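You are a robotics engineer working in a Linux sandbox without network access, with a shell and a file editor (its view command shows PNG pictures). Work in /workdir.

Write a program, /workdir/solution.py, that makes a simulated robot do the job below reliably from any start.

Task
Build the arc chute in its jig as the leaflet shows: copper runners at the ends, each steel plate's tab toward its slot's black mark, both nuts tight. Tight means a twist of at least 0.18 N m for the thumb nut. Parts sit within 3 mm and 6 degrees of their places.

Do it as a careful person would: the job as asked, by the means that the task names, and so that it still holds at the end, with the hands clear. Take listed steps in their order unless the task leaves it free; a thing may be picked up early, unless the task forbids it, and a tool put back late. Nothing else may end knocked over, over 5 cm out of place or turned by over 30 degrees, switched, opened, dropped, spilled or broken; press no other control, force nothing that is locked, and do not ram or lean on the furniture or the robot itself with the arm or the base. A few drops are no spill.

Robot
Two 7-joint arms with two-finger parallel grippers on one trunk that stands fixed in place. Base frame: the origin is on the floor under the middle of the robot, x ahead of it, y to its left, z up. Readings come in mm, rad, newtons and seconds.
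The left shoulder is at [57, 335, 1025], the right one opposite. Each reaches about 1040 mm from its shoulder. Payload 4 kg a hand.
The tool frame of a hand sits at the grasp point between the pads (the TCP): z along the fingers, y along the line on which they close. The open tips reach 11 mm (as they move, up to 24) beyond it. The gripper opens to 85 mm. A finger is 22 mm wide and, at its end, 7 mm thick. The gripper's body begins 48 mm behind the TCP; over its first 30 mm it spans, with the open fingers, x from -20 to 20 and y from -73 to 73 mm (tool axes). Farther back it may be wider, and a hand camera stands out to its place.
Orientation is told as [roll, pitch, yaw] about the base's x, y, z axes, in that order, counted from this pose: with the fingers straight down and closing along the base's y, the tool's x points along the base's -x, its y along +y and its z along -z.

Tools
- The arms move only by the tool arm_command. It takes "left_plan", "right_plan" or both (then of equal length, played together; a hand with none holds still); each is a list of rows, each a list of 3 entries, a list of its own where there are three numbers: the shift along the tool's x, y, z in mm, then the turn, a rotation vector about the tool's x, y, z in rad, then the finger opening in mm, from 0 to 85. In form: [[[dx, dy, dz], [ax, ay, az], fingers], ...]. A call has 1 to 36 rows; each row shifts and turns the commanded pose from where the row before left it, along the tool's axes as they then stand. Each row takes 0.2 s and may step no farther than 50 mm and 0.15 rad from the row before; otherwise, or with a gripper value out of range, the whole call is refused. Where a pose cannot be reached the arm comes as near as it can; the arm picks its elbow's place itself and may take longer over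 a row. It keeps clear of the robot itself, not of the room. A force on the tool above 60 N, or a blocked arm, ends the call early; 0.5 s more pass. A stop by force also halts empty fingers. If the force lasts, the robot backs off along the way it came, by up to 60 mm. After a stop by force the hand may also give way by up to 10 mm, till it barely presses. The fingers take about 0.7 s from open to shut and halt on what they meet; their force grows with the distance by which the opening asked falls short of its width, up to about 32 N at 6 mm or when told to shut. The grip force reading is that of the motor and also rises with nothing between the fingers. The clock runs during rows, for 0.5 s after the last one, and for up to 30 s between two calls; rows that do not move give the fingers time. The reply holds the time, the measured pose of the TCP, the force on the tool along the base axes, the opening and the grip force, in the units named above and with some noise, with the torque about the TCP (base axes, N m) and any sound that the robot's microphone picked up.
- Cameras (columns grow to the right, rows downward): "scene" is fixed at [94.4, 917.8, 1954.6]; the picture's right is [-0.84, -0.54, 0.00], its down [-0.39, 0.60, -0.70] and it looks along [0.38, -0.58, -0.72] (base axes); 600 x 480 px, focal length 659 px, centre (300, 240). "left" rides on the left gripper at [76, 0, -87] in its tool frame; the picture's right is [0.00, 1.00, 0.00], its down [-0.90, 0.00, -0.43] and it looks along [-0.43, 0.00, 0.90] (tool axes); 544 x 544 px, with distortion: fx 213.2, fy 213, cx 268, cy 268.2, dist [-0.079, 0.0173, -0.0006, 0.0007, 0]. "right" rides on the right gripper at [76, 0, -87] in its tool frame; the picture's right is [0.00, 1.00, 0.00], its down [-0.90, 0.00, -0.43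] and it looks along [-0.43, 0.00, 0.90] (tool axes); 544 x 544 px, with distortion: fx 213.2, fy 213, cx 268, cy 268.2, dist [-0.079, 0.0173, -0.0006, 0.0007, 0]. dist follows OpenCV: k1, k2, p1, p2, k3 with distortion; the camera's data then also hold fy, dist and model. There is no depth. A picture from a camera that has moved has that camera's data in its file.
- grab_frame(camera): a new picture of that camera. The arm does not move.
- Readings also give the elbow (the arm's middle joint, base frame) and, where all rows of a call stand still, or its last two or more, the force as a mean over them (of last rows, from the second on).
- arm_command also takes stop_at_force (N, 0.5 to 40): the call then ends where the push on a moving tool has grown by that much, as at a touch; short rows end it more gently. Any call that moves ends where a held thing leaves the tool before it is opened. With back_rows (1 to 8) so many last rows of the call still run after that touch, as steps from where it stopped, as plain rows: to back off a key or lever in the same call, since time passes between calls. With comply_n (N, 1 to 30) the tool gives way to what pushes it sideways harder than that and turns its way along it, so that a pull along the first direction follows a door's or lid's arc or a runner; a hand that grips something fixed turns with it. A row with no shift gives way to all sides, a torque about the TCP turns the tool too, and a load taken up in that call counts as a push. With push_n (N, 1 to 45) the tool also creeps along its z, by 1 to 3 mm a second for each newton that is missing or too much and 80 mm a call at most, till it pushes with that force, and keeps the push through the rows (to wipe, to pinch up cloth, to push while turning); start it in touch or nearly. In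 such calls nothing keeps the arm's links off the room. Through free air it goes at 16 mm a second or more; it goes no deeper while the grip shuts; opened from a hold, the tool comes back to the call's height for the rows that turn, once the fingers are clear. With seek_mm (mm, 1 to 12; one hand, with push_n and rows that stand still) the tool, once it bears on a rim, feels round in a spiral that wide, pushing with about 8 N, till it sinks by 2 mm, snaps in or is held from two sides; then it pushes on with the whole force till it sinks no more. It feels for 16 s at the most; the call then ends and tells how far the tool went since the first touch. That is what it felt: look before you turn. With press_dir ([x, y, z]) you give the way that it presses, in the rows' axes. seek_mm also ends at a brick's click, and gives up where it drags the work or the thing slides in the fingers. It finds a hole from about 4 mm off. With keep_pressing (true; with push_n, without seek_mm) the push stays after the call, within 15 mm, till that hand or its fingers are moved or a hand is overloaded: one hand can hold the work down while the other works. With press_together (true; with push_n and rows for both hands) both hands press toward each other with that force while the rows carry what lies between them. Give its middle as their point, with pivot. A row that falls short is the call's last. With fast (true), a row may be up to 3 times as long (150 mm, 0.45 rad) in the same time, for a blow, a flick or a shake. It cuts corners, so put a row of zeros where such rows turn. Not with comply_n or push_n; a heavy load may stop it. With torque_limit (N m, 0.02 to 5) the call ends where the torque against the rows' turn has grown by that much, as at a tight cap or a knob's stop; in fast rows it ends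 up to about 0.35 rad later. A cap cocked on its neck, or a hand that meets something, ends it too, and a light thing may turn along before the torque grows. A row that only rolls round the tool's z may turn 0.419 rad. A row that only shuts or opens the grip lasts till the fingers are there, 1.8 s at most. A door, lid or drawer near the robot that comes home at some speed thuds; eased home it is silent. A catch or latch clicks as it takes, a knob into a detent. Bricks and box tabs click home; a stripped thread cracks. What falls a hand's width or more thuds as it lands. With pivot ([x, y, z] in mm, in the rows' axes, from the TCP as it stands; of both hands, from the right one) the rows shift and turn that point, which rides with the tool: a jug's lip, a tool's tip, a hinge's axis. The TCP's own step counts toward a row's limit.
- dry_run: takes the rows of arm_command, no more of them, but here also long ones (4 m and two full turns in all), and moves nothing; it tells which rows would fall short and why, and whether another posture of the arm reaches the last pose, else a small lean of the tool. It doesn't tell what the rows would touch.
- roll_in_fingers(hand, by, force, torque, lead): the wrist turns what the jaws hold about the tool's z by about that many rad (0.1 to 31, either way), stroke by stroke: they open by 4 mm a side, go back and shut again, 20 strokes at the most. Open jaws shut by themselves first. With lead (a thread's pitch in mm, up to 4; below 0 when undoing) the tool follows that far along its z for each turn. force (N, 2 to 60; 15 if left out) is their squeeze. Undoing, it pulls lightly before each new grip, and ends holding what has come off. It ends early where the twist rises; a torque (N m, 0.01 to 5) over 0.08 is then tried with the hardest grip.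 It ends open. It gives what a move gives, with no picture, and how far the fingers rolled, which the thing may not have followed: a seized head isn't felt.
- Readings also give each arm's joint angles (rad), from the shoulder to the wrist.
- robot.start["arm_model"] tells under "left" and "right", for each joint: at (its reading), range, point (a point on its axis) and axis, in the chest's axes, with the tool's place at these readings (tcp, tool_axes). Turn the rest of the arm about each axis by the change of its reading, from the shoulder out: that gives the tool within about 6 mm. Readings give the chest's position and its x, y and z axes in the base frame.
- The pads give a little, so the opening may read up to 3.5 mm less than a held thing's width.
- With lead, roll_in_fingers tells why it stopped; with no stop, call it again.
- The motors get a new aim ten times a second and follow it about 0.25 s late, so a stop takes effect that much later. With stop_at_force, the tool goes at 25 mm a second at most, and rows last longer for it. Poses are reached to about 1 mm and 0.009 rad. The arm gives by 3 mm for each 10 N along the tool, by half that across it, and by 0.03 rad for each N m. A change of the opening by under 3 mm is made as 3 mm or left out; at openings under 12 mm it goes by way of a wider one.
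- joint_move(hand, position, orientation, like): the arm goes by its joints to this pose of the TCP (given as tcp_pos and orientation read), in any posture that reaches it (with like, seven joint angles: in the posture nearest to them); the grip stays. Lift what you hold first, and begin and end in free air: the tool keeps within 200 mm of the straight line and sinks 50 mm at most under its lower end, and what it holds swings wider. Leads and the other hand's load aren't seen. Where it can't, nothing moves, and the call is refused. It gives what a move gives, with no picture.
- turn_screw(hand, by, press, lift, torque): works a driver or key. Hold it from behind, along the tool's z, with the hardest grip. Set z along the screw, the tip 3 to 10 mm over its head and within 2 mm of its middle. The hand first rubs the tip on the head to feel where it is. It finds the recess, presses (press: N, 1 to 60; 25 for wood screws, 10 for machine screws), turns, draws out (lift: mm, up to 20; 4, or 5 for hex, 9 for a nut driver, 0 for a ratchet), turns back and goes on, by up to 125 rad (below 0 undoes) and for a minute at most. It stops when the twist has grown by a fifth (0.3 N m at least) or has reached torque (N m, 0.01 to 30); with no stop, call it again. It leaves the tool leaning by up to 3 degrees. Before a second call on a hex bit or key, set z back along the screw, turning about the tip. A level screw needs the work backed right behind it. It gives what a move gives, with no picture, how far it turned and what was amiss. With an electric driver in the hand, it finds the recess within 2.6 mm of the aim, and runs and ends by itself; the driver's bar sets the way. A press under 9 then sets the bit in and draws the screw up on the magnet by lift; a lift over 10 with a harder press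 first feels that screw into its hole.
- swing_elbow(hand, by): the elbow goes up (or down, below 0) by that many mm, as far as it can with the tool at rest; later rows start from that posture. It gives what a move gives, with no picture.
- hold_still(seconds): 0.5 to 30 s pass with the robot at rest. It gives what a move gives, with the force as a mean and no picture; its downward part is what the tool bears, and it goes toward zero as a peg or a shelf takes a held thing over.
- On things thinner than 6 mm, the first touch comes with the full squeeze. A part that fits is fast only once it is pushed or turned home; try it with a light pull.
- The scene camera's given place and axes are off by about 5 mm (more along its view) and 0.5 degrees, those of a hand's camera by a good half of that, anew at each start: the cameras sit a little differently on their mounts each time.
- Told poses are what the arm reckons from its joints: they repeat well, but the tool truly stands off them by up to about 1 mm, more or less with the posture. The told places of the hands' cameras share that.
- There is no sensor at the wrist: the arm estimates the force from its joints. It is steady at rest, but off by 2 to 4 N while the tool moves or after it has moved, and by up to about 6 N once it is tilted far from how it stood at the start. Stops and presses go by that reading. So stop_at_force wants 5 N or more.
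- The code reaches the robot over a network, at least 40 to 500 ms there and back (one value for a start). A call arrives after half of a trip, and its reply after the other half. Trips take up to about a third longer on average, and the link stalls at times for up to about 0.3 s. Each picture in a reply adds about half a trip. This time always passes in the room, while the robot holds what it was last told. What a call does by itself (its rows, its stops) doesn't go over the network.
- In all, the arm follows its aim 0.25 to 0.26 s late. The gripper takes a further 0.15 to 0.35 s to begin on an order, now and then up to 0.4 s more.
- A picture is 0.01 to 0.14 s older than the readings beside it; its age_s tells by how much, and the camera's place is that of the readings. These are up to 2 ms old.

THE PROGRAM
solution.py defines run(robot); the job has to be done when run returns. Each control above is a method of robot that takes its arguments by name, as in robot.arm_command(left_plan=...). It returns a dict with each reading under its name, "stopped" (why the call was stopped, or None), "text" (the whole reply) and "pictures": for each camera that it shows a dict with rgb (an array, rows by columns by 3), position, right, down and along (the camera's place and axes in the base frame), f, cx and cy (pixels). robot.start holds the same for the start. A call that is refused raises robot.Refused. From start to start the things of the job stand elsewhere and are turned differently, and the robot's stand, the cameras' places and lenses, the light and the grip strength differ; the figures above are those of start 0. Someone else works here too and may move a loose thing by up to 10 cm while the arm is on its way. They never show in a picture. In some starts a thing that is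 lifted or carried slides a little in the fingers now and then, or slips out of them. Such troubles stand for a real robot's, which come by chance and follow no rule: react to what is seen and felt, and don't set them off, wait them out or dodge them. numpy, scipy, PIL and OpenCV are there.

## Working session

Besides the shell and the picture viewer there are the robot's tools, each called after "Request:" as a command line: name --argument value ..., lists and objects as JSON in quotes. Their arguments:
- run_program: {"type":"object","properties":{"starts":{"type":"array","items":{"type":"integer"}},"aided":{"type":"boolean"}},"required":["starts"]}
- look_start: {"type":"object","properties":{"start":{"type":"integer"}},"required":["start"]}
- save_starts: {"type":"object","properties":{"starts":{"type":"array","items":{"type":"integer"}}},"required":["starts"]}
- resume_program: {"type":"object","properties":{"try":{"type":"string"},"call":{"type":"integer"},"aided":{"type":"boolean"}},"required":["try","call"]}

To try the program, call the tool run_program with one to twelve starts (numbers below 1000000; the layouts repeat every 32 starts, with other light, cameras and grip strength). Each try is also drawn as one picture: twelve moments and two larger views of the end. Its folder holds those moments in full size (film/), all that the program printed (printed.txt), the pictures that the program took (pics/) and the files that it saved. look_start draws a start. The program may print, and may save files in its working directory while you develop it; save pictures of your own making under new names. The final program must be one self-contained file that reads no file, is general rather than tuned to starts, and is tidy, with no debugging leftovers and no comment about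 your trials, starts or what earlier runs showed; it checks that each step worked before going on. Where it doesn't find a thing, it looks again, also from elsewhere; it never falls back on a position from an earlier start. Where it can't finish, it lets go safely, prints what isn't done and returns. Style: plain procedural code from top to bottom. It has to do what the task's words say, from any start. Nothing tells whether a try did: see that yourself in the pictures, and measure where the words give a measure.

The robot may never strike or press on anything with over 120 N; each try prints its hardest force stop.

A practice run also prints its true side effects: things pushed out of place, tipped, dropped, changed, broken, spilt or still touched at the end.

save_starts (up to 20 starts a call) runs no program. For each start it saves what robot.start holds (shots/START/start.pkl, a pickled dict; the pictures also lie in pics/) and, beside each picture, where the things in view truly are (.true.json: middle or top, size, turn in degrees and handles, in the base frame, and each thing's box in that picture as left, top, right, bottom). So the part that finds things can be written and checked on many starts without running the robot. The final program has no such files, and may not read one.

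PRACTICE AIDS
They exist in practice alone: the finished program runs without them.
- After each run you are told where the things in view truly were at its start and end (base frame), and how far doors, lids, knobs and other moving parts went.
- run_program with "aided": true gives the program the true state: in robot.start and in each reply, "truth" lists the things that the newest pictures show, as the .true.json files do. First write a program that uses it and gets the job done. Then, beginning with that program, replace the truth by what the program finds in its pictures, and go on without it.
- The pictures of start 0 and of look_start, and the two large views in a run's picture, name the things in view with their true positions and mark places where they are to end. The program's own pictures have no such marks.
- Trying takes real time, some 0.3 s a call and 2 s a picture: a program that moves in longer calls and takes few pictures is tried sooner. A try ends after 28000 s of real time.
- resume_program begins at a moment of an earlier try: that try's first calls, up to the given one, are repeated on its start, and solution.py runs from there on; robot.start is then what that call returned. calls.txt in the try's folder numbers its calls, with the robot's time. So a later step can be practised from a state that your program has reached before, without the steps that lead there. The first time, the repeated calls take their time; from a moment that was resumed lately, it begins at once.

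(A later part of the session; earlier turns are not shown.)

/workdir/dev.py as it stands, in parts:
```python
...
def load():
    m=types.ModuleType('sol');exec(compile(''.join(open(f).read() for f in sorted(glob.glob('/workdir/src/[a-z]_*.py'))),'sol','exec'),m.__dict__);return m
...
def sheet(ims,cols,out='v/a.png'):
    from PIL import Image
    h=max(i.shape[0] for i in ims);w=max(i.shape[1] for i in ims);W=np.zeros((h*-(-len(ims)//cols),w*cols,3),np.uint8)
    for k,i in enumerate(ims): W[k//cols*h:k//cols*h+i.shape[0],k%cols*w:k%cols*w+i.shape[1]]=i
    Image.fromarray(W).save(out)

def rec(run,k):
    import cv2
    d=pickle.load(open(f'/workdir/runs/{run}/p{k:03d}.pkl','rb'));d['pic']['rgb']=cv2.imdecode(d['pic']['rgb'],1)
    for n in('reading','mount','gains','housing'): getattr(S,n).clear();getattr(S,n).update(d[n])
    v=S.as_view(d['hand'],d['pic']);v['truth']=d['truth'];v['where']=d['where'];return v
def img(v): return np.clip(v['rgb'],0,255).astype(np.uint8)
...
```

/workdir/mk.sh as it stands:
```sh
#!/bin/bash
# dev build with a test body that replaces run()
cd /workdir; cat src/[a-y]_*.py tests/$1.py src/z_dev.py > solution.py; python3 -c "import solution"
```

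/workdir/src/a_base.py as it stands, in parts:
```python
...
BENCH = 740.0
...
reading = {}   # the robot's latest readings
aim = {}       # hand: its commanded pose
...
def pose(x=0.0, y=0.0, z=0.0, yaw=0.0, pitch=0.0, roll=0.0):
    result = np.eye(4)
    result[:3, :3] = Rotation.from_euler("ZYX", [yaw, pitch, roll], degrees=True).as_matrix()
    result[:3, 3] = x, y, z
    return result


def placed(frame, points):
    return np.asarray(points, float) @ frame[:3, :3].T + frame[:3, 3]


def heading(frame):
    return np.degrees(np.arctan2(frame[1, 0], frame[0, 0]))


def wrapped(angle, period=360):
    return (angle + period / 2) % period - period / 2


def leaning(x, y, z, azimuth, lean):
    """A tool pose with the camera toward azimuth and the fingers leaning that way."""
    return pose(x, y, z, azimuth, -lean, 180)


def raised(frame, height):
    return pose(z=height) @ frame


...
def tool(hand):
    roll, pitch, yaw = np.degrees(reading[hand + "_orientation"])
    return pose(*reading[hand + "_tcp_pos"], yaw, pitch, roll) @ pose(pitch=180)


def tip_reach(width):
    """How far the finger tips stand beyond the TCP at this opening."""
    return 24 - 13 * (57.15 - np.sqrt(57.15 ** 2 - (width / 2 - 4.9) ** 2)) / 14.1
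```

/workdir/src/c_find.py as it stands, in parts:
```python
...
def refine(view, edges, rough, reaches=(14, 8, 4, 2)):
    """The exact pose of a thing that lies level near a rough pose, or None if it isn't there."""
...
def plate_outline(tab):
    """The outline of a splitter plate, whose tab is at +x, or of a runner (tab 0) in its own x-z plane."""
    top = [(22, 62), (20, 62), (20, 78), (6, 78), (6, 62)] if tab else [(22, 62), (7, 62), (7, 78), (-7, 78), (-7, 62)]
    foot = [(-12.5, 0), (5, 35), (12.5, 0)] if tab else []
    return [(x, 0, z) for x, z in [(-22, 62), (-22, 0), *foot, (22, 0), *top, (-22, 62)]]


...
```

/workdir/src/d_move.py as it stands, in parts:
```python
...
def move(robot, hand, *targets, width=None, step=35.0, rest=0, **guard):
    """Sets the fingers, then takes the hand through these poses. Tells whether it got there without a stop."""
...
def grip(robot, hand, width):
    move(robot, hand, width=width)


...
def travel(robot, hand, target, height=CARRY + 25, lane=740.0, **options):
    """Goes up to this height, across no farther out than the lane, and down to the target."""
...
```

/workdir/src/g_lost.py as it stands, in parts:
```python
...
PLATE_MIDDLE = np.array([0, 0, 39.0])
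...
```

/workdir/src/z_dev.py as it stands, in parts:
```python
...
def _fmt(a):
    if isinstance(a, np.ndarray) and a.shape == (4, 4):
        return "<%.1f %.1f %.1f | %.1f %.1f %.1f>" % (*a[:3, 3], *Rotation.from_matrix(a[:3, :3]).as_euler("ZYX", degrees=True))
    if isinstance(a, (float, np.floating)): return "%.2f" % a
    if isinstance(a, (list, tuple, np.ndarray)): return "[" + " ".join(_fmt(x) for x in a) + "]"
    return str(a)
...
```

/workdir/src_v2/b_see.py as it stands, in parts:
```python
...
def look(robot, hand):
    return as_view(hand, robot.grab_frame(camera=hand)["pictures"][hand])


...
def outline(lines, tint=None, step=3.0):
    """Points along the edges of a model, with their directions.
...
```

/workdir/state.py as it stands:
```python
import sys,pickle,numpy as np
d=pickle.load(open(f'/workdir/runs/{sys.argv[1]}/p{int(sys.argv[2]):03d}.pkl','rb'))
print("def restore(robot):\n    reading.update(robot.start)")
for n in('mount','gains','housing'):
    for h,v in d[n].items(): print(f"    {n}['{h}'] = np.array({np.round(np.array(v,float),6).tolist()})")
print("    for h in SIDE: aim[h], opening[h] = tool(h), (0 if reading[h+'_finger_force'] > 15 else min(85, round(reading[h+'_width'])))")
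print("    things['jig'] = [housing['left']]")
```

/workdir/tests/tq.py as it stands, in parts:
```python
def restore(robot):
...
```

```bash
cd /workdir; python3 - <<'E'
import glob,re
for d in sorted(glob.glob('runs/02[0-6]_start*')):
    try: L=open(d+'/log.txt').read().split('\n')
    except: continue
    for i,l in enumerate(L):
        if l.startswith('# touched'):
            pk=[x for x in L[:i] if x.startswith('# pickup')][-1]
            fd=[x for x in L[:i] if x.startswith('# found')][-1]
            g=[x for x in L[i:i+4] if '>grip' in x][0]
            t=L[i-1]
            f=lambda x:re.search(r'<(\S+) (\S+) (\S+) \| (\S+) (\S+) (\S+)> w (\S+) F \[(.*?)\]',x).groups()
            a,b=f(t),f(g)
            print(d[5:],'pl',re.search(r'<.*? (\S+) \| (.*?)>',fd).groups(),pk.split('>')[-1],'| touch',l.split()[4],'z',a[2],'p/r',a[4],a[5],'Fz',a[7].split(', ')[2],'-> z',b[2],'w',b[6],'Fz',b[7].split(', ')[2])
E
```

```text
025_start12 pl ('741.2', '-10.4 1.9 87.7')  85 2 [0 0 39] 78] | touch -1.0 z 753.2 p/r -4.1 178.0 Fz 3.9 -> z 767.1 w 0.0 Fz 21.1
025_start12 pl ('741.9', '-3.5 0.6 89.5')  51.00 0 [0 0 28] 44] | touch -22.0 z 784.0 p/r 3.5 -178.4 Fz 2.0 -> z 782.8 w 0.0 Fz 0.9
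025_start12 pl ('740.9', '-3.4 -1.6 90.2')  51.00 0 [0 0 28] 44] | touch -19.2 z 780.3 p/r 3.8 -177.9 Fz 1.4 -> z 779.9 w 0.0 Fz 1.5
025_start12 pl ('741.2', '-3.4 0.3 90.7')  51.00 0 [0 0 28] 44] | touch -20.1 z 781.3 p/r 3.8 -178.1 Fz 0.8 -> z 781.3 w 0.0 Fz -0.4
025_start12 pl ('741.0', '-3.8 1.5 88.6')  51.00 0 [0 0 28] 44] | touch -21.0 z 782.1 p/r 3.6 -179.1 Fz 1.5 -> z 781.8 w 0.0 Fz 0.3
025_start12 pl ('741.3', '-3.7 1.6 88.7')  51.00 0 [0 0 28] 44] | touch -17.2 z 778.6 p/r 3.8 -179.6 Fz -0.4 -> z 780.8 w 0.0 Fz 0.5
025_start12 pl ('741.0', '-4.0 1.6 88.9')  51.00 0 [0 0 28] 44] | touch -3.8 z 764.9 p/r 4.2 179.1 Fz 2.8 -> z 767.0 w 0.0 Fz 5.6
025_start12 pl ('740.5', '-5.4 -1.6 89.0')  85 2 [0 0 39] 78] | touch -1.8 z 752.7 p/r -3.8 178.8 Fz 1.7 -> z 767.4 w 0.0 Fz 0.2
025_start12 pl ('741.3', '2.1 -0.1 90.5')  85 2 [0 0 39] 78] | touch 0.4 z 751.7 p/r 4.0 -179.9 Fz 4.6 -> z 766.4 w 0.0 Fz 21.1
025_start8 pl ('764.4', '-161.2 -82.5 169.2')  9.00 1 [14 0 36] 2] | touch 2.8 z 789.8 p/r -4.0 -178.5 Fz -2.1 -> z 790.1 w 2.3 Fz -2.3
025_start8 pl ('741.6', '-81.3 1.0 88.9')  58 0 [0 0 28] 44] | touch 0.1 z 759.8 p/r -4.0 179.3 Fz 3.2 -> z 762.5 w 43.9 Fz 5.4
025_start8 pl ('762.4', '155.9 -89.3 -156.2')  16 1 [0 0 52] 2] | touch 2.4 z 773.8 p/r -4.2 179.6 Fz -0.7 -> z 773.7 w 2.3 Fz -1.3
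025_start8 pl ('741.7', '-89.0 -1.0 89.5')  58 0 [0 0 28] 44] | touch 0.6 z 760.0 p/r 4.0 -179.2 Fz 4.7 -> z 762.5 w 43.9 Fz 6.7
025_start8 pl ('742.1', '16.0 -4.7 -88.1')  76 2 [-18 0 31] 62] | touch -0.3 z 755.5 p/r 3.9 -178.4 Fz 3.8 -> z 766.1 w 0.0 Fz 20.6
025_start8 pl ('742.6', '14.3 -2.5 -88.9')  76 2 [-18 0 31] 62] | touch -0.1 z 755.2 p/r -3.8 -179.3 Fz 1.5 -> z 766.2 w 0.0 Fz 18.6
025_start8 pl ('742.6', '15.1 -3.3 -89.5')  76 2 [-18 0 31] 62] | touch 0.3 z 754.6 p/r -3.9 -179.8 Fz 2.0 -> z 766.3 w 0.0 Fz 20.7
025_start8 pl ('743.4', '17.4 -2.4 -89.0')  76 2 [-18 0 31] 62] | touch -1.0 z 755.4 p/r 3.5 -179.2 Fz 0.2 -> z 766.1 w 0.0 Fz 16.7
025_start8 pl ('742.5', '17.0 -1.9 -90.4')  76 2 [-18 0 31] 62] | touch -1.2 z 755.0 p/r 4.1 179.8 Fz 0.8 -> z 766.3 w 0.0 Fz 16.0
025_start8 pl ('742.1', '16.8 -1.3 -90.3')  76 2 [-18 0 31] 62] | touch -1.5 z 755.0 p/r 4.0 179.9 Fz 0.4 -> z 759.3 w 62.0 Fz 6.4
025_start8 pl ('741.8', '17.3 1.4 -88.5')  58 0 [0 0 28] 44] | touch -0.2 z 760.1 p/r -3.9 -179.1 Fz 2.5 -> z 763.0 w 43.9 Fz 7.2
025_start8 pl ('740.6', '-65.4 -1.1 -89.3')  58 0 [0 0 28] 44] | touch -0.7 z 759.8 p/r -4.1 178.9 Fz 8.1 -> z 762.5 w 43.9 Fz 12.4
025_start8 pl ('762.7', '82.4 48.8 75.9')  16 1 [-14 0 36] 2] | touch 3.4 z 780.8 p/r -3.2 -140.2 Fz 2.0 -> z 781.2 w 2.3 Fz 2.4
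025_start8 pl ('741.0', '96.7 -0.4 87.9')  58 0 [0 0 28] 44] | touch -0.2 z 759.2 p/r -4.1 -179.5 Fz 3.8 -> z 761.8 w 43.9 Fz 7.9
025_start8 pl ('766.9', '57.3 88.8 56.7')  9.00 1 [-14 0 36] 2] | touch -12.7 z 807.6 p/r -4.2 -179.0 Fz 2.9 -> z 807.4 w 2.6 Fz 0.9
025_start8 pl ('741.4', '91.9 2.9 89.1')  58 0 [0 0 28] 44] | touch -0.8 z 761.0 p/r 4.0 177.3 Fz 3.1 -> z 766.2 w 0.0 Fz 1.5
025_start8 pl ('741.5', '99.4 2.6 88.3')  58 0 [0 0 28] 44] | touch -1.0 z 760.7 p/r -3.8 177.5 Fz 3.0 -> z 766.0 w 0.0 Fz 10.5
025_start8 pl ('741.4', '105.5 0.8 88.2')  58 0 [0 0 28] 44] | touch -0.4 z 759.9 p/r -3.9 179.1 Fz 4.3 -> z 762.2 w 43.9 Fz 4.5
025_start8 pl ('762.1', '148.9 89.5 136.7')  16 1 [0 0 52] 2] | touch 2.8 z 773.2 p/r -4.0 -179.7 Fz 0.2 -> z 773.5 w 2.3 Fz 0.8
025_start8 pl ('741.6', '105.0 -1.9 90.8')  58 0 [0 0 28] 44] | touch 0.5 z 759.9 p/r 3.9 -178.4 Fz 5.5 -> z 766.0 w 0.0 Fz 12.6
025_start8 pl ('740.9', '106.4 -1.4 88.8')  58 0 [0 0 28] 44] | touch -1.0 z 760.3 p/r -4.1 -178.9 Fz 3.5 -> z 763.0 w 43.9 Fz 5.3
026_start32 pl ('752.1', '0.7 9.0 -89.3')  76 2 [-18 0 31] 62] | touch 2.3 z 768.3 p/r 4.1 179.5 Fz 0.4 -> z 770.6 w 62.0 Fz 3.7
026_start32 pl ('741.0', '-46.8 0.0 -90.0')  58 0 [0 0 28] 44] | touch -2.8 z 760.1 p/r -3.8 180.0 Fz 0.0 -> z 762.9 w 44.0 Fz 5.9
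026_start45 pl ('745.3', '71.5 8.5 -95.0')  58 0 [0 0 28] 44] | touch 1.2 z 764.6 p/r -3.8 -171.8 Fz 1.5 -> z 766.1 w 44.1 Fz 4.1
026_start47 pl ('741.0', '-65.0 0.0 -90.0')  85 2 [15 0 39] 78] | touch -2.6 z 751.8 p/r 4.1 179.9 Fz 1.9 -> z 767.3 w 0.0 Fz 4.1
026_start47 pl ('741.0', '-62.1 0.0 -90.0')  76 2 [-18 0 31] 62] | touch -2.7 z 755.2 p/r 3.8 180.0 Fz 2.1 -> z 767.1 w 0.0 Fz 1.4
026_start47 pl ('741.0', '-61.7 0.0 -90.0')  76 2 [-18 0 31] 62] | touch -2.9 z 755.3 p/r 3.8 180.0 Fz 3.1 -> z 766.3 w 0.0 Fz 18.4
026_start47 pl ('741.0', '-61.9 0.0 -90.0')  76 2 [-18 0 31] 62] | touch -2.8 z 755.3 p/r 3.9 179.9 Fz 2.3 -> z 766.7 w 0.0 Fz 0.2
026_start47 pl ('741.0', '-61.5 0.0 -90.0')  76 2 [-18 0 31] 62] | touch -2.7 z 755.2 p/r 3.9 179.9 Fz 4.0 -> z 766.1 w 0.0 Fz 17.5
026_start47 pl ('741.0', '-63.2 0.0 -90.0')  76 2 [-18 0 31] 62] | touch -2.7 z 755.2 p/r 4.1 179.8 Fz 3.7 -> z 766.2 w 0.0 Fz 17.1
026_start47 pl ('741.0', '-63.8 0.0 -90.0')  76 2 [-18 0 31] 62] | touch -2.7 z 755.2 p/r 3.9 180.0 Fz 2.4 -> z 766.9 w 19.2 Fz 2.9
026_start47 pl ('741.0', '-63.9 0.0 -90.0')  51.00 0 [0 0 52] 44] | touch -3.0 z 761.7 p/r 3.9 180.0 Fz 2.6 -> z 766.9 w 0.0 Fz 7.9
026_start47 pl ('741.0', '-68.4 0.0 -90.0')  51.00 0 [0 0 52] 44] | touch -2.8 z 761.5 p/r 3.8 180.0 Fz 1.9 -> z 767.0 w 0.0 Fz 7.8
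026_start49 pl ('764.1', '-176.3 84.3 -176.9')  16 1 [-14 0 36] 2] | touch 3.0 z 788.6 p/r -19.8 179.5 Fz -1.0 -> z 788.5 w 2.4 Fz -1.1
026_start49 pl ('741.0', '102.6 -0.0 90.0')  58 0 [0 0 28] 44] | touch -2.8 z 760.1 p/r -4.1 180.0 Fz 0.4 -> z 762.8 w 44.1 Fz 4.1
026_start52 pl ('741.0', '-1.3 0.0 -90.0')  85 2 [15 0 39] 78] | touch -2.3 z 751.5 p/r 3.8 180.0 Fz -0.5 -> z 754.9 w 77.5 Fz 3.0
026_start52 pl ('741.0', '-45.0 0.0 -90.0')  58 0 [0 0 28] 44] | touch -2.8 z 760.1 p/r -3.8 179.7 Fz -0.7 -> z 762.9 w 44.0 Fz 2.9
026_start52 pl ('749.7', '97.3 -2.4 -90.8')  85 2 [15 0 39] 78] | touch 3.4 z 757.2 p/r 4.0 -179.0 Fz -1.7 -> z 760.3 w 78.0 Fz 2.0
026_start52 pl ('741.0', '96.6 0.0 -90.0')  58 0 [0 0 40] 44] | touch -2.7 z 760.0 p/r -3.8 179.9 Fz -0.8 -> z 762.7 w 44.0 Fz 3.9
026_start52 pl ('741.0', '96.0 0.0 -90.0')  58 0 [0 0 40] 44] | touch -2.6 z 759.9 p/r -3.8 179.9 Fz -1.6 -> z 762.9 w 44.0 Fz 2.2
026_start52 pl ('741.0', '93.9 0.0 -90.0')  58 0 [0 0 40] 44] | touch -2.8 z 760.2 p/r -3.9 -179.9 Fz -1.0 -> z 762.7 w 44.0 Fz 3.4
026_start52 pl ('741.0', '93.9 0.0 -90.0')  58 0 [0 0 40] 44] | touch -2.9 z 760.3 p/r -4.0 -179.8 Fz -0.1 -> z 762.9 w 44.0 Fz 3.5
026_start52 pl ('741.0', '93.1 0.0 -90.0')  58 0 [0 0 40] 44] | touch -2.9 z 760.2 p/r -4.0 180.0 Fz -0.8 -> z 762.8 w 44.0 Fz 2.9
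026_start52 pl ('741.0', '92.0 0.0 -90.0')  58 0 [0 0 40] 44] | touch -2.7 z 760.0 p/r -3.9 180.0 Fz -1.2 -> z 762.9 w 44.0 Fz 2.4
026_start52 pl ('741.0', '92.0 0.0 -90.0')  58 0 [0 0 40] 44] | touch -2.8 z 760.1 p/r -3.9 180.0 Fz 0.1 -> z 762.9 w 44.0 Fz 3.4
026_start52 pl ('741.0', '73.4 0.0 -90.0')  58 0 [0 0 40] 44] | touch -2.7 z 759.9 p/r -4.0 180.0 Fz -1.0 -> z 762.8 w 44.0 Fz 3.4
026_start54 pl ('741.0', '-89.9 0.0 -90.0')  58 0 [0 0 28] 44] | touch -2.8 z 760.1 p/r -4.1 180.0 Fz 3.4 -> z 762.8 w 44.0 Fz 5.9
```

```bash
cd /workdir; python3 - <<'E'
import glob,pickle,re
for d in sorted(glob.glob('runs/02[5-6]_start*')):
    F={'left':set(),'right':set()}
    for p in sorted(glob.glob(d+'/p*.pkl'))[:40]:
        r=pickle.load(open(p,'rb'))['reading']
        for h in F:
            if r[h+'_width']<4 and r[h+'_width']>1.2: F[h].add(round(r[h+'_finger_force']))
    L=open(d+'/log.txt').read()
    print(d,F,re.findall(r'# pickup \S+ \[(\w)',L))
E
sed -n 443,452p runs/026_start47/log.txt | cut -c1-250; ls runs/026_start47 | head -5; sed -n 300,325p runs/026_start47/calls.txt | cut -c1-200
```

```text
runs/025_start12 {'left': set(), 'right': {32}} ['l', 'l', 'l', 'l', 'l', 'l', 'l', 'l', 'l']
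runs/025_start8 {'left': {18}, 'right': {18}} ['l', 'l', 'l', 'r', 'l', 'l', 'l', 'l', 'l', 'l', 'l', 'r', 'r', 'r', 'r', 'r', 'r', 'r', 'r', 'r', 'r']
runs/026_start32 {'left': {28, 29}, 'right': {28, 29}} ['r', 'r']
runs/026_start33 {'left': {32, 33}, 'right': {32, 33}} []
runs/026_start45 {'left': {34, 35}, 'right': {34, 35}} ['r']
runs/026_start46 {'left': {40, 39}, 'right': {40, 39}} []
runs/026_start47 {'left': {36, 37}, 'right': {36}} ['l', 'l', 'l', 'l', 'l', 'l', 'l', 'l', 'l']
runs/026_start49 {'left': {26, 27}, 'right': {26, 27}} ['l', 'l']
runs/026_start52 {'left': {27, 28}, 'right': {27, 28}} ['r', 'r', 'r', 'r', 'r', 'r', 'r', 'r', 'r', 'r', 'r']
runs/026_start53 {'left': {37, 38}, 'right': {36, 37, 38}} []
runs/026_start54 {'left': {26, 27}, 'right': {26, 27}} ['l']
runs/026_start55 {'left': {32, 31}, 'right': {32, 31}} []
runs/026_start57 {'left': {32, 31}, 'right': {32, 31}} []
runs/026_start63 {'left': {16, 15}, 'right': {16, 15}} []
# pickup 58.91 [left <687.6 239.0 758.7 | 26.1 4.0 180.0> 51.00 0 [0 0 52] 44]
315 t772 r fit_plates>fit_plate>recover_plate>pick_up>park>travel>reach_for <469.7 -449.5 1079.6 | -0.0 -25.1 -179.9> w 85.1 F [-0.1, -1.3, 0.6] Tz 0.04  
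316 t776 l fit_plates>fit_plate>recover_plate>pick_up>travel>reach_for <690.1 240.1 803.4 | 26.2 3.9 180.0> w 51.1 F [0.6, -1.0, 1.3] Tz 0.15  
317 t779 l fit_plates>fit_plate>recover_plate>pick_up <688.1 239.2 766.5 | 26.2 3.9 -179.9> w 51.1 F [0.5, 0.4, 0.6] Tz 0.29  
318 t781 l fit_plates>fit_plate>recover_plate>pick_up <687.9 238.4 761.7 | 26.2 3.9 180.0> w 51.1 F [0.3, -1.6, 2.6] Tz 0.28  STOP stopped in row 7 (left hand): the force on the tool changed by as much as was asked; the c
# touched <-0.2 0.7 -3.0 | -0.1 0.1 -0.0>
319 t783 l fit_plates>fit_plate>recover_plate>pick_up>grip <689.8 238.5 766.9 | 25.8 3.8 179.8> w 0.0 F [0.6, -1.7, 7.9] Tz 0.21  
# LOST <689.8 238.5 766.9 | 25.8 3.8 179.8>
320 t785 l fit_plates>fit_plate>grip <689.9 238.7 767.3 | 25.8 3.8 179.9> w 6.1 F [1.7, -1.6, 2.6] Tz 0.21  
321 t786 l fit_plates>fit_plate>reach_for <687.3 239.0 794.0 | 25.8 3.8 179.8> w 6.1 F [1.2, -1.5, -1.6] Tz 0.01  
calls.txt
film
film.png
log.txt
p000.pkl
300 736.4 s grab_frame
301 736.8 s grab_frame
302 744.0 s arm_command
303 747.5 s arm_command
304 747.7 s grab_frame
305 750.3 s arm_command
306 750.5 s grab_frame
307 753.2 s arm_command
308 753.4 s grab_frame
309 756.2 s arm_command
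310 756.4 s grab_frame
311 759.3 s arm_command
312 759.5 s grab_frame
313 762.3 s arm_command
314 762.5 s grab_frame
315 771.9 s arm_command
316 776.4 s arm_command
317 778.7 s arm_command
318 780.9 s arm_command
319 783.0 s arm_command
320 785.0 s arm_command
321 786.3 s arm_command
322 787.1 s arm_command
323 791.9 s arm_command
324 794.7 s arm_command
325 794.9 s grab_frame
```

```bash
cd /workdir; python3 - <<'E'
import pickle,glob
for p in sorted(glob.glob('runs/025_start12/p*.pkl'))[20:22]:
    d=pickle.load(open(p,'rb'))
    print(p,d['where'])
    for t in (d['truth'] or [])[:40]: print('  ',str(t)[:260])
    break
E
grep -n "PIC" runs/026_start47/log.txt | sed -n 18,34p | cut -c1-120; cat tests/top.py; ls tests
```

```text
runs/025_start12/p020.pkl fit_plates>fit_plate>fit_plate>recover_plate>survey
   {'name': 'arc runner', 'centre': [681.0, 171.0, 741.0], 'size': [2.0, 44.0, 78.0], 'yaw': 28.0, 'tilt': 90, 'foot_top_z': [740.0, 742.0]}
   {'name': 'splitter plate', 'centre': [750.0, 273.0, 784.0], 'size': [2.0, 44.0, 78.0], 'yaw': -90.0, 'tilt': 2, 'foot_top_z': [745.0, 823.0]}
   {'name': 'splitter plate', 'centre': [750.0, 251.0, 784.0], 'size': [2.0, 44.0, 78.0], 'yaw': -90.0, 'tilt': 2, 'foot_top_z': [745.0, 823.0]}
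   {'name': 'splitter plate', 'centre': [814.0, 203.0, 752.0], 'size': [2.0, 44.0, 78.0], 'yaw': -137.0, 'tilt': 97, 'foot_top_z': [739.0, 765.0]}
   {'name': 'splitter plate', 'centre': [750.0, 209.0, 784.0], 'size': [2.0, 44.0, 78.0], 'yaw': -90.0, 'tilt': 2, 'foot_top_z': [745.0, 823.0]}
   {'name': 'splitter plate', 'centre': [750.0, 187.0, 784.0], 'size': [2.0, 44.0, 78.0], 'yaw': -90.0, 'tilt': 2, 'foot_top_z': [745.0, 823.0]}
   {'name': 'splitter plate', 'centre': [750.0, 165.0, 784.0], 'size': [2.0, 44.0, 78.0], 'yaw': -90.0, 'tilt': 2, 'foot_top_z': [745.0, 823.0]}
   {'name': 'splitter plate', 'centre': [750.0, -263.0, 784.0], 'size': [2.0, 44.0, 78.0], 'yaw': -90.0, 'tilt': 2, 'foot_top_z': [745.0, 823.0]}
   {'name': 'splitter plate', 'centre': [750.0, -285.0, 784.0], 'size': [2.0, 44.0, 78.0], 'yaw': -90.0, 'tilt': 2, 'foot_top_z': [745.0, 823.0]}
   {'name': 'splitter plate', 'centre': [750.0, -307.0, 784.0], 'size': [2.0, 44.0, 78.0], 'yaw': -90.0, 'tilt': 2, 'foot_top_z': [745.0, 823.0]}
   {'name': 'splitter plate', 'centre': [750.0, -331.0, 784.0], 'size': [2.0, 44.0, 78.0], 'yaw': -90.0, 'tilt': 2, 'foot_top_z': [745.0, 823.0]}
   {'name': 'splitter plate', 'centre': [750.0, -351.0, 784.0], 'size': [2.0, 44.0, 78.0], 'yaw': -90.0, 'tilt': 2, 'foot_top_z': [745.0, 823.0]}
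   {'name': 'splitter plate', 'centre': [750.0, -375.0, 784.0], 'size': [2.0, 44.0, 78.0], 'yaw': -90.0, 'tilt': 2, 'foot_top_z': [745.0, 823.0]}
   {'name': 'arc runner', 'centre': [725.0, -115.0, 791.0], 'size': [2.0, 44.0, 78.0], 'yaw': -90.0, 'tilt': 0, 'foot_top_z': [752.0, 830.0]}
   {'name': 'chute hood', 'centre': [610.0, 221.0, 759.0], 'size': [192.0, 56.0, 39.0], 'yaw': 84.0, 'tilt': 0, 'foot_top_z': [740.0, 779.0]}
   {'name': 'flame filter', 'centre': [592.0, -328.0, 744.0], 'size': [192.0, 52.0, 8.0], 'yaw': 134.0, 'tilt': 0, 'foot_top_z': [740.0, 748.0]}
176:127 PIC p017 left fit_plates>fit_plate>recover_plate>search_plate
178:129 PIC p018 left fit_plates>fit_plate>recover_plate>search_plate
180:131 PIC p019 left fit_plates>fit_plate>recover_plate>search_plate
182:133 PIC p020 left fit_plates>fit_plate>recover_plate>search_plate
184:135 PIC p021 left fit_plates>fit_plate>recover_plate>search_plate
199:145 PIC p022 left fit_plates>fit_plate>recover_plate>survey
200:146 PIC p023 right fit_plates>fit_plate>recover_plate>survey
209:149 PIC p024 left fit_plates>fit_plate>recover_plate>search_plate
211:151 PIC p025 left fit_plates>fit_plate>recover_plate>search_plate
213:153 PIC p026 left fit_plates>fit_plate>recover_plate>search_plate
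215:155 PIC p027 left fit_plates>fit_plate>recover_plate>search_plate
217:157 PIC p028 left fit_plates>fit_plate>recover_plate>search_plate
219:159 PIC p029 left fit_plates>fit_plate>recover_plate>search_plate
234:169 PIC p030 left fit_plates>fit_plate>recover_plate>survey
235:170 PIC p031 right fit_plates>fit_plate>recover_plate>survey
244:173 PIC p032 left fit_plates>fit_plate>recover_plate>search_plate
246:175 PIC p033 left fit_plates>fit_plate>recover_plate>search_plate
_stack, _nut = stack, start_nut
_rng = np.random.default_rng(1)
def _miss():
    a = _rng.uniform(0, 6.28); _F["miss"] = 2.2 * np.array([np.cos(a), np.sin(a)]); LOG("NOTE miss", _F["miss"])
def fit_plates(robot, marks): pass
def stack(robot, kind): _miss(); _stack(robot, kind)
def start_nut(robot, along): _miss(); _nut(robot, along)
drops.py
edge.py
sab.py
short.py
top.py
tq.py
```

```bash
cd /workdir; python3 state.py 026_start47 $(grep "^314 PIC" runs/026_start47/log.txt | sed 's/.*PIC p0*\([0-9]*\).*/\1/') > tests/pin.py
cat >> tests/pin.py <<'E'
def flat_find(robot, hand, plate, tab):
    mid = placed(plate, PLATE_MIDDLE)
    travel(robot, hand, leaning(mid[0] - 10, mid[1], 840, 0, 20), width=85, rest=1)
    flat = pose(mid[0], mid[1], BENCH + 2, 0)
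    line = placed(inv(flat) @ plate, plate_outline(tab)) * [1, 1, 0]
    got = refine(look(robot, hand), [outline([line])], flat, (24, 14, 8, 4, 2))
    return plate if got is None else got @ inv(flat) @ plate
def run(robot):
    restore(robot); hand = "left"
    plate = pose(674.8, 232.8, 741, -63.9, 0, -90) @ pose(*-PLATE_MIDDLE)
    moved = False
    for z, w, swing, ask in [(52, 51, 0, 42), (52, 51, 4, 42), (28, 58, 4, 42), (28, 58, 4, 0), (28, 58, 0, 0), (28, 58, 4, 40), (28, 58, 4, 38), (52, 51, 0, 0), (-1, 76, 0, 60), (-1, 76, 4, 60), (-2, 85, 0, 76), (-1, 76, 0, 0), (28, 58, 12, 42), (28, 58, 20, 42), (28, 58, 12, 0)]:
        plate = flat_find(robot, hand, plate, 1)
        mid = {-1: (-18, 0, 31), -2: (15, 0, 39)}.get(z, (0, 0, z))
        az = wrapped(heading(plate) + (90 if z > 0 else 180), 180)
        tips = leaning(*placed(plate, mid)[:2], BENCH + 11 * np.sin(np.radians(swing)), az, swing)
        hold = tips @ pose(z=-tip_reach(w))
        travel(robot, hand, hold @ pose(z=-30), 830, width=w)
        move(robot, hand, hold @ pose(z=-5), step=5)
        move(robot, hand, hold @ pose(z=5), step=1.5, stop_at_force=6)
        t = tool(hand)[2, 3]
        grip(robot, hand, ask)
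        a = reading[hand + "_width"], reading[hand + "_finger_force"], reading[hand + "_ft_force"][2], tool(hand)[2, 3]
        down = tool(hand); held = inv(down) @ plate
        move(robot, hand, raised(aim[hand], 20), step=10, rest=2)
        b = reading[hand + "_width"], reading[hand + "_finger_force"], reading["stopped"] and reading["stopped"][28:60]
        print(z, w, swing, ask, _fmt(t), _fmt(a), _fmt(b))
        if b[0] > 43 and b[1] > 8 and not moved:
            moved = True
            new = pose(600, 100, 741, -90, 0, -90) @ pose(*-PLATE_MIDDLE)
            travel(robot, hand, raised(new @ inv(held), 20), 830); down = new @ inv(held); plate = new
        move(robot, hand, raised(down, 0.5), step=4)
        grip(robot, hand, w)
        move(robot, hand, raised(aim[hand], 30))
E
./mk.sh pin; python3 - <<'E'
import sys; sys.path.insert(0,'/workdir')
from dev import *
v=rec('026_start47',66); print(v['where'])
import glob
ims=[img(rec('026_start47',k)) for k in (70,71)]
sheet(ims,2)
E
```

```text
fit_plates>fit_plate>recover_plate>search_plate
```

View /workdir/v/a.png

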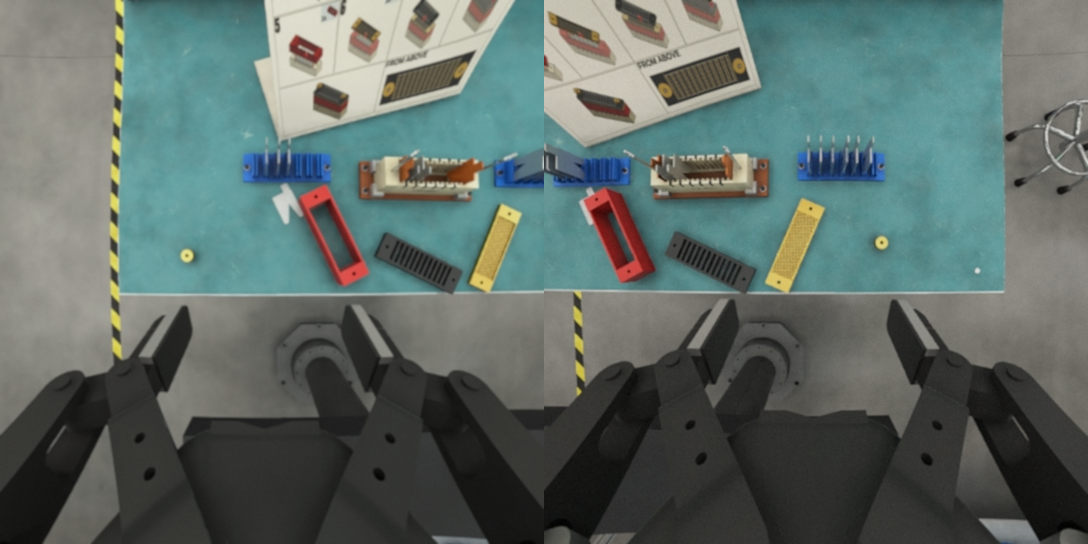

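```bash
cd /workdir; sed -i 's/new = pose(600, 100, 741/new = pose(630, 300, 741/' tests/pin.py; ./mk.sh pin
```

```text
(no output)
```

Request:
resume_program --try "026_start47" --call 315

```text
start 47: the program ran to its end; ended at 1054 s after 151 calls; force stops 0; side effects: none; picture: runs/027_start47/film.png
truly, at the start (base frame, mm): arc runner middle [750.0, 295.0, 784.0], turned -90.0 degrees; splitter plate middle [750.0, 273.0, 784.0], turned -90.0 degrees; splitter plate middle [750.0, 251.0, 784.0], turned -90.0 degrees; splitter plate middle [750.0, 231.0, 784.0], turned -90.0 degrees; splitter plate middle [750.0, 209.0, 784.0], turned -90.0 degrees; splitter plate middle [750.0, 187.0, 784.0], turned -90.0 degrees; splitter plate middle [750.0, 165.0, 784.0], turned -90.0 degrees; splitter plate middle [750.0, -263.0, 784.0], turned -90.0 degrees; splitter plate middle [750.0, -285.0, 784.0], turned -90.0 degrees; splitter plate middle [750.0, -307.0, 784.0], turned -90.0 degrees; splitter plate middle [750.0, -331.0, 784.0], turned -90.0 degrees; splitter plate middle [750.0, -351.0, 784.0], turned -90.0 degrees; splitter plate middle [750.0, -375.0, 784.0], turned -90.0 degrees; arc runner middle [750.0, -395.0, 784.0], turned -90.0 degrees; chute hood middle [601.0, 143.0, 759.0], turned 28.0 degrees; flame filter middle [582.0, -233.0, 744.0], turned -23.0 degrees
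truly, at the end (base frame, mm): arc runner middle [725.0, 16.0, 791.0], turned -90.0 degrees; splitter plate middle [750.0, 273.0, 784.0], turned -90.0 degrees; splitter plate middle [750.0, 251.0, 784.0], turned -90.0 degrees; splitter plate middle [750.0, 231.0, 784.0], turned -90.0 degrees; splitter plate middle [634.0, 301.0, 741.0], turned 137.0 degrees; splitter plate middle [725.0, -15.0, 791.0], turned 90.0 degrees; splitter plate middle [725.0, 6.0, 791.0], turned 90.0 degrees; splitter plate middle [750.0, -263.0, 784.0], turned -90.0 degrees; splitter plate middle [750.0, -285.0, 784.0], turned -90.0 degrees; splitter plate middle [750.0, -307.0, 784.0], turned -90.0 degrees; splitter plate middle [750.0, -331.0, 784.0], turned -90.0 degrees; splitter plate middle [750.0, -351.0, 784.0], turned -90.0 degrees; splitter plate middle [750.0, -375.0, 784.0], turned -90.0 degrees; arc runner middle [725.0, -115.0, 791.0], turned -90.0 degrees; chute hood middle [603.0, 141.0, 759.0], turned 26.0 degrees; flame filter middle [582.0, -233.0, 744.0], turned -23.0 degrees
52 51 0 42 761.20 [44.10 20.40 3.40 762.10] [44.10 20.10 None]
52 51 4 42 761.70 [44.10 20.00 1.30 762.90] [44.10 19.80 None]
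28 58 4 42 760.20 [44.10 20.60 5.70 763.00] [44.10 20.10 None]
28 58 4 0 760.40 [44.10 39.70 4.60 763.20] [44.10 39.90 None]
28 58 0 0 759.60 [44.10 41.70 5.40 762.00] [44.10 41.60 None]
28 58 4 40 760.20 [44.10 20.50 4.90 762.80] [44.10 19.90 None]
28 58 4 38 760.40 [44.10 21.20 5.40 763.00] [38.00 0.10 : the held thing left the tool; ]
52 51 0 0 760.80 [44.10 41.10 2.70 762.10] [44.10 41.40 None]
-1 76 0 60 754.70 [61.90 20.70 7.40 758.80] [61.90 19.60 None]
-1 76 4 60 755.30 [61.60 19.50 6.30 759.40] [61.60 19.20 None]
-2 85 0 76 751.00 [78.10 20.20 3.80 754.10] [78.10 19.80 None]
-1 76 0 0 754.30 [61.90 41.80 8.00 758.80] [61.90 40.60 None]
28 58 12 42 761.20 [44.10 21.00 5.10 763.90] [44.10 19.90 None]
28 58 20 42 762.00 [44.10 20.20 5.00 764.50] [44.10 20.40 None]
28 58 12 0 761.40 [44.10 40.50 5.30 764.20] [44.10 41.30 None]
```

```bash
cd /workdir; python3 - <<'E'
s=open('tests/pin.py').read()
import re
s=re.sub(r'for z, w, swing, ask in \[.*\]:','for z, w, swing, ask in [(52, 51, -4, 0), (52, 51, -4, 42), (52, 51, 0, 0), (52, 51, -4, 0), (52, 51, 4, 0), (-1, 76, -4, 0), (-1, 76, 4, 0), (-1, 76, -4, 60), (-1, 76, 0, 0), (-2, 85, -4, 0), (-2, 85, 4, 0), (-2, 85, 0, 0), (28, 58, -4, 0), (28, 51, 0, 0), (10, 58, 0, 0), (-1, 69, 0, 0)]:',s)
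open('tests/pin.py','w').write(s)
E
./mk.sh pin
```

```text
(no output)
```

Request:
resume_program --try "026_start47" --call 315

```text
start 47: the program ran to its end; ended at 1096 s after 163 calls; force stops 0; side effects: none; picture: runs/028_start47/film.png
truly, at the start (base frame, mm): arc runner middle [750.0, 295.0, 784.0], turned -90.0 degrees; splitter plate middle [750.0, 273.0, 784.0], turned -90.0 degrees; splitter plate middle [750.0, 251.0, 784.0], turned -90.0 degrees; splitter plate middle [750.0, 231.0, 784.0], turned -90.0 degrees; splitter plate middle [750.0, 209.0, 784.0], turned -90.0 degrees; splitter plate middle [750.0, 187.0, 784.0], turned -90.0 degrees; splitter plate middle [750.0, 165.0, 784.0], turned -90.0 degrees; splitter plate middle [750.0, -263.0, 784.0], turned -90.0 degrees; splitter plate middle [750.0, -285.0, 784.0], turned -90.0 degrees; splitter plate middle [750.0, -307.0, 784.0], turned -90.0 degrees; splitter plate middle [750.0, -331.0, 784.0], turned -90.0 degrees; splitter plate middle [750.0, -351.0, 784.0], turned -90.0 degrees; splitter plate middle [750.0, -375.0, 784.0], turned -90.0 degrees; arc runner middle [750.0, -395.0, 784.0], turned -90.0 degrees; chute hood middle [601.0, 143.0, 759.0], turned 28.0 degrees; flame filter middle [582.0, -233.0, 744.0], turned -23.0 degrees
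truly, at the end (base frame, mm): arc runner middle [725.0, 16.0, 791.0], turned -90.0 degrees; splitter plate middle [761.0, 276.0, 784.0], turned -90.0 degrees; splitter plate middle [748.0, 250.0, 784.0], turned -90.0 degrees; splitter plate middle [750.0, 231.0, 784.0], turned -90.0 degrees; splitter plate middle [683.0, 284.0, 744.0], turned 174.0 degrees; splitter plate middle [725.0, -15.0, 791.0], turned 90.0 degrees; splitter plate middle [725.0, 6.0, 791.0], turned 90.0 degrees; splitter plate middle [750.0, -263.0, 784.0], turned -90.0 degrees; splitter plate middle [750.0, -285.0, 784.0], turned -90.0 degrees; splitter plate middle [750.0, -307.0, 784.0], turned -90.0 degrees; splitter plate middle [750.0, -331.0, 784.0], turned -90.0 degrees; splitter plate middle [750.0, -351.0, 784.0], turned -90.0 degrees; splitter plate middle [750.0, -375.0, 784.0], turned -90.0 degrees; arc runner middle [725.0, -115.0, 791.0], turned -90.0 degrees; chute hood middle [603.0, 139.0, 759.0], turned 25.0 degrees; flame filter middle [582.0, -233.0, 744.0], turned -23.0 degrees
52 51 -4 0 761.80 [0.00 30.90 0.50 767.20] [0.00 31.10 None]
52 51 -4 42 761.60 [44.10 19.10 2.20 763.00] [44.10 19.30 None]
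52 51 0 0 760.90 [44.10 41.50 4.00 762.40] [44.10 40.80 None]
52 51 -4 0 761.60 [0.00 33.30 1.00 767.00] [0.00 32.90 None]
52 51 4 0 761.70 [0.00 32.10 8.80 767.00] [0.00 31.50 : the held thing left the tool; ]
-1 76 -4 0 755.10 [0.00 32.00 0.50 766.50] [0.00 33.10 : the held thing left the tool; ]
-1 76 4 0 755.10 [0.00 31.90 18.80 766.50] [0.00 33.80 : the held thing left the tool; ]
-1 76 -4 60 755.10 [59.30 8.40 8.90 760.90] [60.00 0.10 : the held thing left the tool; ]
-1 76 0 0 754.70 [61.90 41.60 8.80 758.90] [61.90 41.80 None]
-2 85 -4 0 751.70 [17.70 3.50 1.70 767.30] [0.00 33.80 : the held thing left the tool; ]
-2 85 4 0 751.80 [23.20 5.40 9.80 766.50] [0.00 32.50 None]
-2 85 0 0 771.40 [0.00 33.80 0.60 771.30] [0.00 33.50 None]
28 58 -4 0 760.20 [44.10 40.10 5.10 763.00] [44.10 39.30 None]
28 51 0 0 761.10 [44.10 41.90 5.00 762.20] [44.10 41.20 None]
10 58 0 0 759.50 [44.10 40.60 3.60 762.30] [44.10 40.70 None]
-1 69 0 0 756.60 [61.90 41.80 4.60 758.80] [61.90 41.80 None]
```

```bash
cd /workdir; python3 - <<'E'
import re,pickle
L=open('runs/026_start32/log.txt').read().split('\n')
i0=[i for i,l in enumerate(L) if 'hand_over' in l][0]
for l in L[i0-9:i0+75]:
    if l.startswith(('# find','# located')): continue
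    m=re.search(r'PIC p(\d+)',l)
    if m:
        r=pickle.load(open(f'runs/026_start32/p{m.group(1)}.pkl','rb'))['reading']
        print(l[:16],'L',[round(x,1) for x in r['left_joint angles']],'R',[round(x,1) for x in r['right_joint angles']])
    else: print(re.sub(r' F \[.*?Tz \S+','',l.replace('fit_plates>fit_plate>','').replace('recover_plate>pick_up>',''))[:150])
E
```

```text
# pickup 18.73 [right <576.0 -158.8 757.3 | 43.2 -4.0 180.0> 58 0 [0 0 28] 44]
284 t643 l park>travel>reach_for <469.7 450.0 1080.7 | -0.2 -25.0 -179.7> w 85.2  
285 t648 r travel>reach_for <574.5 -161.5 801.0 | 43.1 -3.8 -179.9> w 58.0  
286 t649 r travel>reach_for <573.8 -160.3 802.6 | 43.0 -3.9 180.0> w 58.0  
287 t651 r recover_plate>pick_up <575.4 -158.8 765.0 | 43.0 -3.9 -179.9> w 58.0  
288 t653 r recover_plate>pick_up <575.8 -158.6 760.1 | 43.1 -3.8 180.0> w 58.0  STOP stopped in row 7 (right hand): the force on the tool changed by a
# touched <0.2 -0.3 -2.8 | 0.1 -0.2 -0.0>
289 t655 r grip <576.0 -158.7 762.9 | 43.4 -4.2 179.9> w 44.0  
290 t658 r reach_for <575.4 -158.5 822.4 | 43.4 -4.2 179.9> w 44.0  
291 t661 r hand_over>travel>reach_for <610.2 3.4 835.8 | 89.9 -49.3 -180.0> w 44.0  
292 t667 l hand_over>travel>reach_for <585.0 93.7 895.8 | 22.1 -20.5 131.1> w 29.5  
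293 t670 l hand_over <614.1 57.3 858.7 | 22.1 -21.0 131.1> w 29.5  
294 t672 l hand_over>grip <615.0 57.2 858.6 | 22.1 -21.0 131.1> w 2.5  
295 t673 r hand_over>grip <609.6 3.7 835.9 | 89.9 -49.3 -180.0> w 62.5  
296 t674 r hand_over>reach_for <609.9 -49.2 881.8 | 89.9 -49.3 179.9> w 62.5  
297 t677 r hand_over>watch>travel>reach_for <655.5 -169.5 870.1 | 90.1 -57.0 -179.8> w 85.2  
298 t679 l hand_over>reach_for <615.4 0.5 883.2 | 0.4 -30.0 179.4> w 2.5  
299 t680 l insert_plate>carry_plate>travel>reach_for <660.5 0.3 882.4 | 0.0 -30.0 -179.9> w 2.5  
300 PIC p043 rig L [0.8, 0.8, 0.3, 1.4, 0.2, 0.6, -0.8] R [-0.0, 1.1, 0.3, 1.2, 1.9, -1.5, -0.8]
# measure [0.00 0.00 -1.50 0.00 0.00 0.00] 5.74 [0.44 -0.00 -0.33 0.00 -0.17 0.00] 0.88 <656.1 0.4 801.7 | 0.1 -0.1 0.1>
301 t684 l insert_plate>reach_for <730.3 -35.6 882.1 | 0.0 -29.9 180.0> w 2.5  
302 t686 l insert_plate <730.1 -35.2 849.3 | 0.0 -30.0 -179.9> w 2.5  
303 t688 l grip <730.1 -35.3 849.2 | 0.0 -30.0 -179.9> w 5.2  
304 t689 l reach_for <730.0 -34.7 881.1 | 0.0 -30.0 -179.9> w 5.2  
305 t691 l seated>press>travel>reach_for <736.1 -35.4 877.9 | 0.0 -30.0 -179.9> w 0.0  
306 t694 l seated>press <737.0 -36.2 855.8 | -0.0 -30.3 179.9> w 0.0  
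# pressed [738.78 -34.90 830.00] True -0.35
307 t694 l seated>press>reach_for <735.4 -33.9 897.5 | 0.1 -29.7 179.7> w 0.0  
308 t695 l seated>press>reach_for <737.0 -34.4 899.7 | 0.1 -29.8 179.7> w 0.0  
309 t700 l watch>travel>reach_for <655.9 169.5 870.1 | -90.1 -56.9 -179.6> w 84.8  
310 t706 r take_plate>travel>reach_for <754.3 -258.5 858.8 | -0.2 -29.9 179.9> w 14.0  
311 t707 r take_plate <753.8 -257.2 844.2 | -0.2 -29.9 179.9> w 14.0  
312 t709 r take_plate <754.0 -257.7 825.2 | 0.2 -30.3 -179.9> w 6.5  
313 t710 r take_plate>grip <753.9 -257.6 825.4 | 0.2 -30.3 -179.9> w 2.5  
314 t712 r take_plate>reach_for <754.5 -257.9 855.9 | 0.3 -30.3 -179.9> w 2.5  
315 t716 r insert_plate>carry_plate>travel>reach_for <659.3 0.2 882.7 | 0.2 -30.2 180.0> w 2.5  
316 PIC p044 lef L [-0.6, 1.4, -1.3, 1.2, 0.4, 1.0, 1.4] R [1.2, 1.1, 1.3, 1.4, 2.1, -0.8, -3.0]
# measure [0.00 0.00 0.00 0.00 0.00 0.00] 6.10 [0.32 0.00 -0.11 -0.00 -0.34 -0.00] 0.95 <655.4 0.2 802.1 | 0.2 -0.2 -0.0>
317 t718 r insert_plate>reach_for <730.2 -15.6 882.9 | -0.1 -29.8 -179.9> w 2.5  
318 t722 r insert_plate <729.8 -15.1 848.8 | -0.1 -29.9 -179.9> w 2.5  
319 t723 r grip <729.8 -15.1 848.8 | -0.1 -29.9 -179.9> w 6.0  
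320 t724 r reach_for <729.6 -15.0 881.4 | -0.1 -29.9 -179.8> w 6.0  
321 t726 r seated>press>travel>reach_for <735.6 -14.8 877.5 | 0.1 -30.2 179.7> w 0.0  
322 t728 r seated>press <735.8 -14.2 855.6 | 0.0 -30.6 179.8> w 0.0  
# pressed [738.05 -14.75 830.00] True -0.55
323 t730 r seated>press>reach_for <735.5 -15.2 898.0 | 0.0 -29.4 179.9> w 0.0  
324 t731 r seated>press>reach_for <735.3 -15.1 900.0 | -0.2 -29.9 -179.9> w 0.0  
325 t734 r take_plate>travel>reach_for <754.5 -280.4 858.7 | -0.1 -30.0 -179.9> w 14.0  
326 t736 r take_plate <754.4 -279.8 844.1 | -0.2 -29.9 -179.9> w 14.0  
327 t738 r take_plate <754.3 -279.3 824.7 | -0.2 -29.9 -179.9> w 6.0  
328 t739 r take_plate>grip <754.1 -279.5 824.5 | 0.3 -29.9 -179.9> w 2.5  
329 t740 r take_plate>reach_for <754.2 -279.3 855.0 | 0.4 -29.9 -179.9> w 2.5  
330 t744 r insert_plate>carry_plate>travel>reach_for <660.7 0.3 880.8 | 0.2 -30.0 179.7> w 2.5  
331 PIC p045 lef L [-0.6, 1.4, -1.3, 1.2, 0.4, 1.0, 1.4] R [1.2, 1.2, 1.4, 1.4, 1.9, -1.0, -3.0]
# measure [0.00 0.00 -3.00 0.00 -3.00 0.00] 5.92 [-0.79 -0.00 -3.37 -0.00 -4.54 -0.00] 0.95 <660.8 -0.1 797.3 | 0.1 -4.7 -0.3>
# odd {'right hand out of reach, approached as far as the arm can': 'row 4 (row 4: joint 7 at its end (1 is at the shoulder); short by 25.0 mm and 0.0
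332 t747 r insert_plate>reach_for <707.8 6.8 884.1 | 0.3 -25.4 179.9> w 2.5  
# odd {'right hand out of reach, approached as far as the arm can': 'row 1 (row 1: joint 7 at its end (1 is at the shoulder); short by 12.0 mm and 0.0
333 t748 r insert_plate>reach_for <709.6 7.2 884.4 | 0.7 -25.5 179.9> w 2.5  
# odd {'right hand out of reach, approached as far as the arm can': 'row 12 (row 12: joint 7 at its end (1 is at the shoulder); short by 3.0 mm and 0.
334 t751 r insert_plate <719.8 5.5 856.6 | 0.6 -25.3 -179.9> w 2.5  
335 t753 r grip <720.3 5.5 855.8 | 0.6 -25.5 -179.8> w 6.0  
# odd {'right hand out of reach, approached as far as the arm can': 'row 2 (row 2: joint 7 at its end (1 is at the shoulder); short by 10.0 mm and 0.0
336 t754 r reach_for <719.9 6.3 867.7 | 0.6 -25.5 -179.9> w 6.0  
# odd {'right hand out of reach, approached as far as the arm can': 'row 1 (row 1: joint 7 at its end (1 is at the shoulder); short by 5.0 mm and 0.0 
337 t754 r reach_for <719.7 6.7 874.9 | 1.1 -25.5 -179.8> w 6.0  
338 t757 r seated>press>travel>reach_for <734.5 6.7 872.7 | 0.3 -30.3 179.9> w 0.0  
339 t758 r seated>press>travel>reach_for <735.5 4.1 875.9 | 0.3 -30.2 179.9> w 0.0  
340 t760 r seated>press <735.6 5.6 849.3 | -0.2 -29.9 180.0> w 0.0  
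# pressed [738.03 5.25 830.00] True -6.85
# odd {'right hand out of reach, approached as far as the arm can': 'row 1 (row 1: joint 7 at its end (1 is at the shoulder); short by 12.0 mm and 0.0
341 t761 r seated>press>reach_for <735.2 5.9 864.1 | -0.2 -29.9 -179.9> w 0.0  
# odd {'right hand out of reach, approached as far as the arm can': 'row 1 (row 1: joint 7 at its end (1 is at the shoulder); short by 6.0 mm and 0.0 
342 t762 r seated>press>reach_for <734.9 5.2 879.6 | 0.2 -30.0 -179.9> w 0.0  
343 t766 l recover_plate>survey>park>travel>reach_for <510.1 270.5 1080.4 | -0.1 -25.1 -179.9> w 84.8  
# odd {'right hand out of reach, approached as far as the arm can': 'row 2 (row 2: joint 7 at its end (1 is at the shoulder); short by 7.0 mm and 0.0 
344 t768 r recover_plate>survey>park>travel>reach_for <734.1 6.4 890.6 | 0.3 -30.0 -179.9> w 85.2  
345 t770 r recover_plate>survey>park>travel>reach_for <596.5 -159.8 999.5 | 0.4 -27.2 180.0> w 85.2  
# NOTE short <510.0 -270.0 1080.0 | 0.0 -25.0 180.0> [1.22 1.09 1.88 1.71 1.83 -1.40 -2.52] [row 2 (row 2: joint 7 at its end (1 is at the shoulder); 
346 t772 r recover_plate>survey>park>travel>unwind <595.5 -160.3 1047.6 | 0.4 -27.1 179.9> w 85.2  
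347 t782 r recover_plate>survey>park>travel>unwind <510.0 -270.1 1080.0 | 0.3 -25.0 179.9> w 85.2  
348 t784 r recover_plate>survey>park>travel>reach_for <510.0 -270.0 1080.0 | -0.1 -25.0 179.8> w 85.2  
349 PIC p046 lef L [-0.5, 0.1, -0.8, 1.8, 0.2, 0.9, -0.3] R [-0.1, 0.1, -0.3, 1.8, 0.1, 0.9, -0.3]
350 PIC p047 rig L [-0.5, 0.1, -0.8, 1.8, 0.2, 0.9, -0.3] R [-0.1, 0.1, -0.3, 1.8, 0.1, 0.9, -0.3]
```

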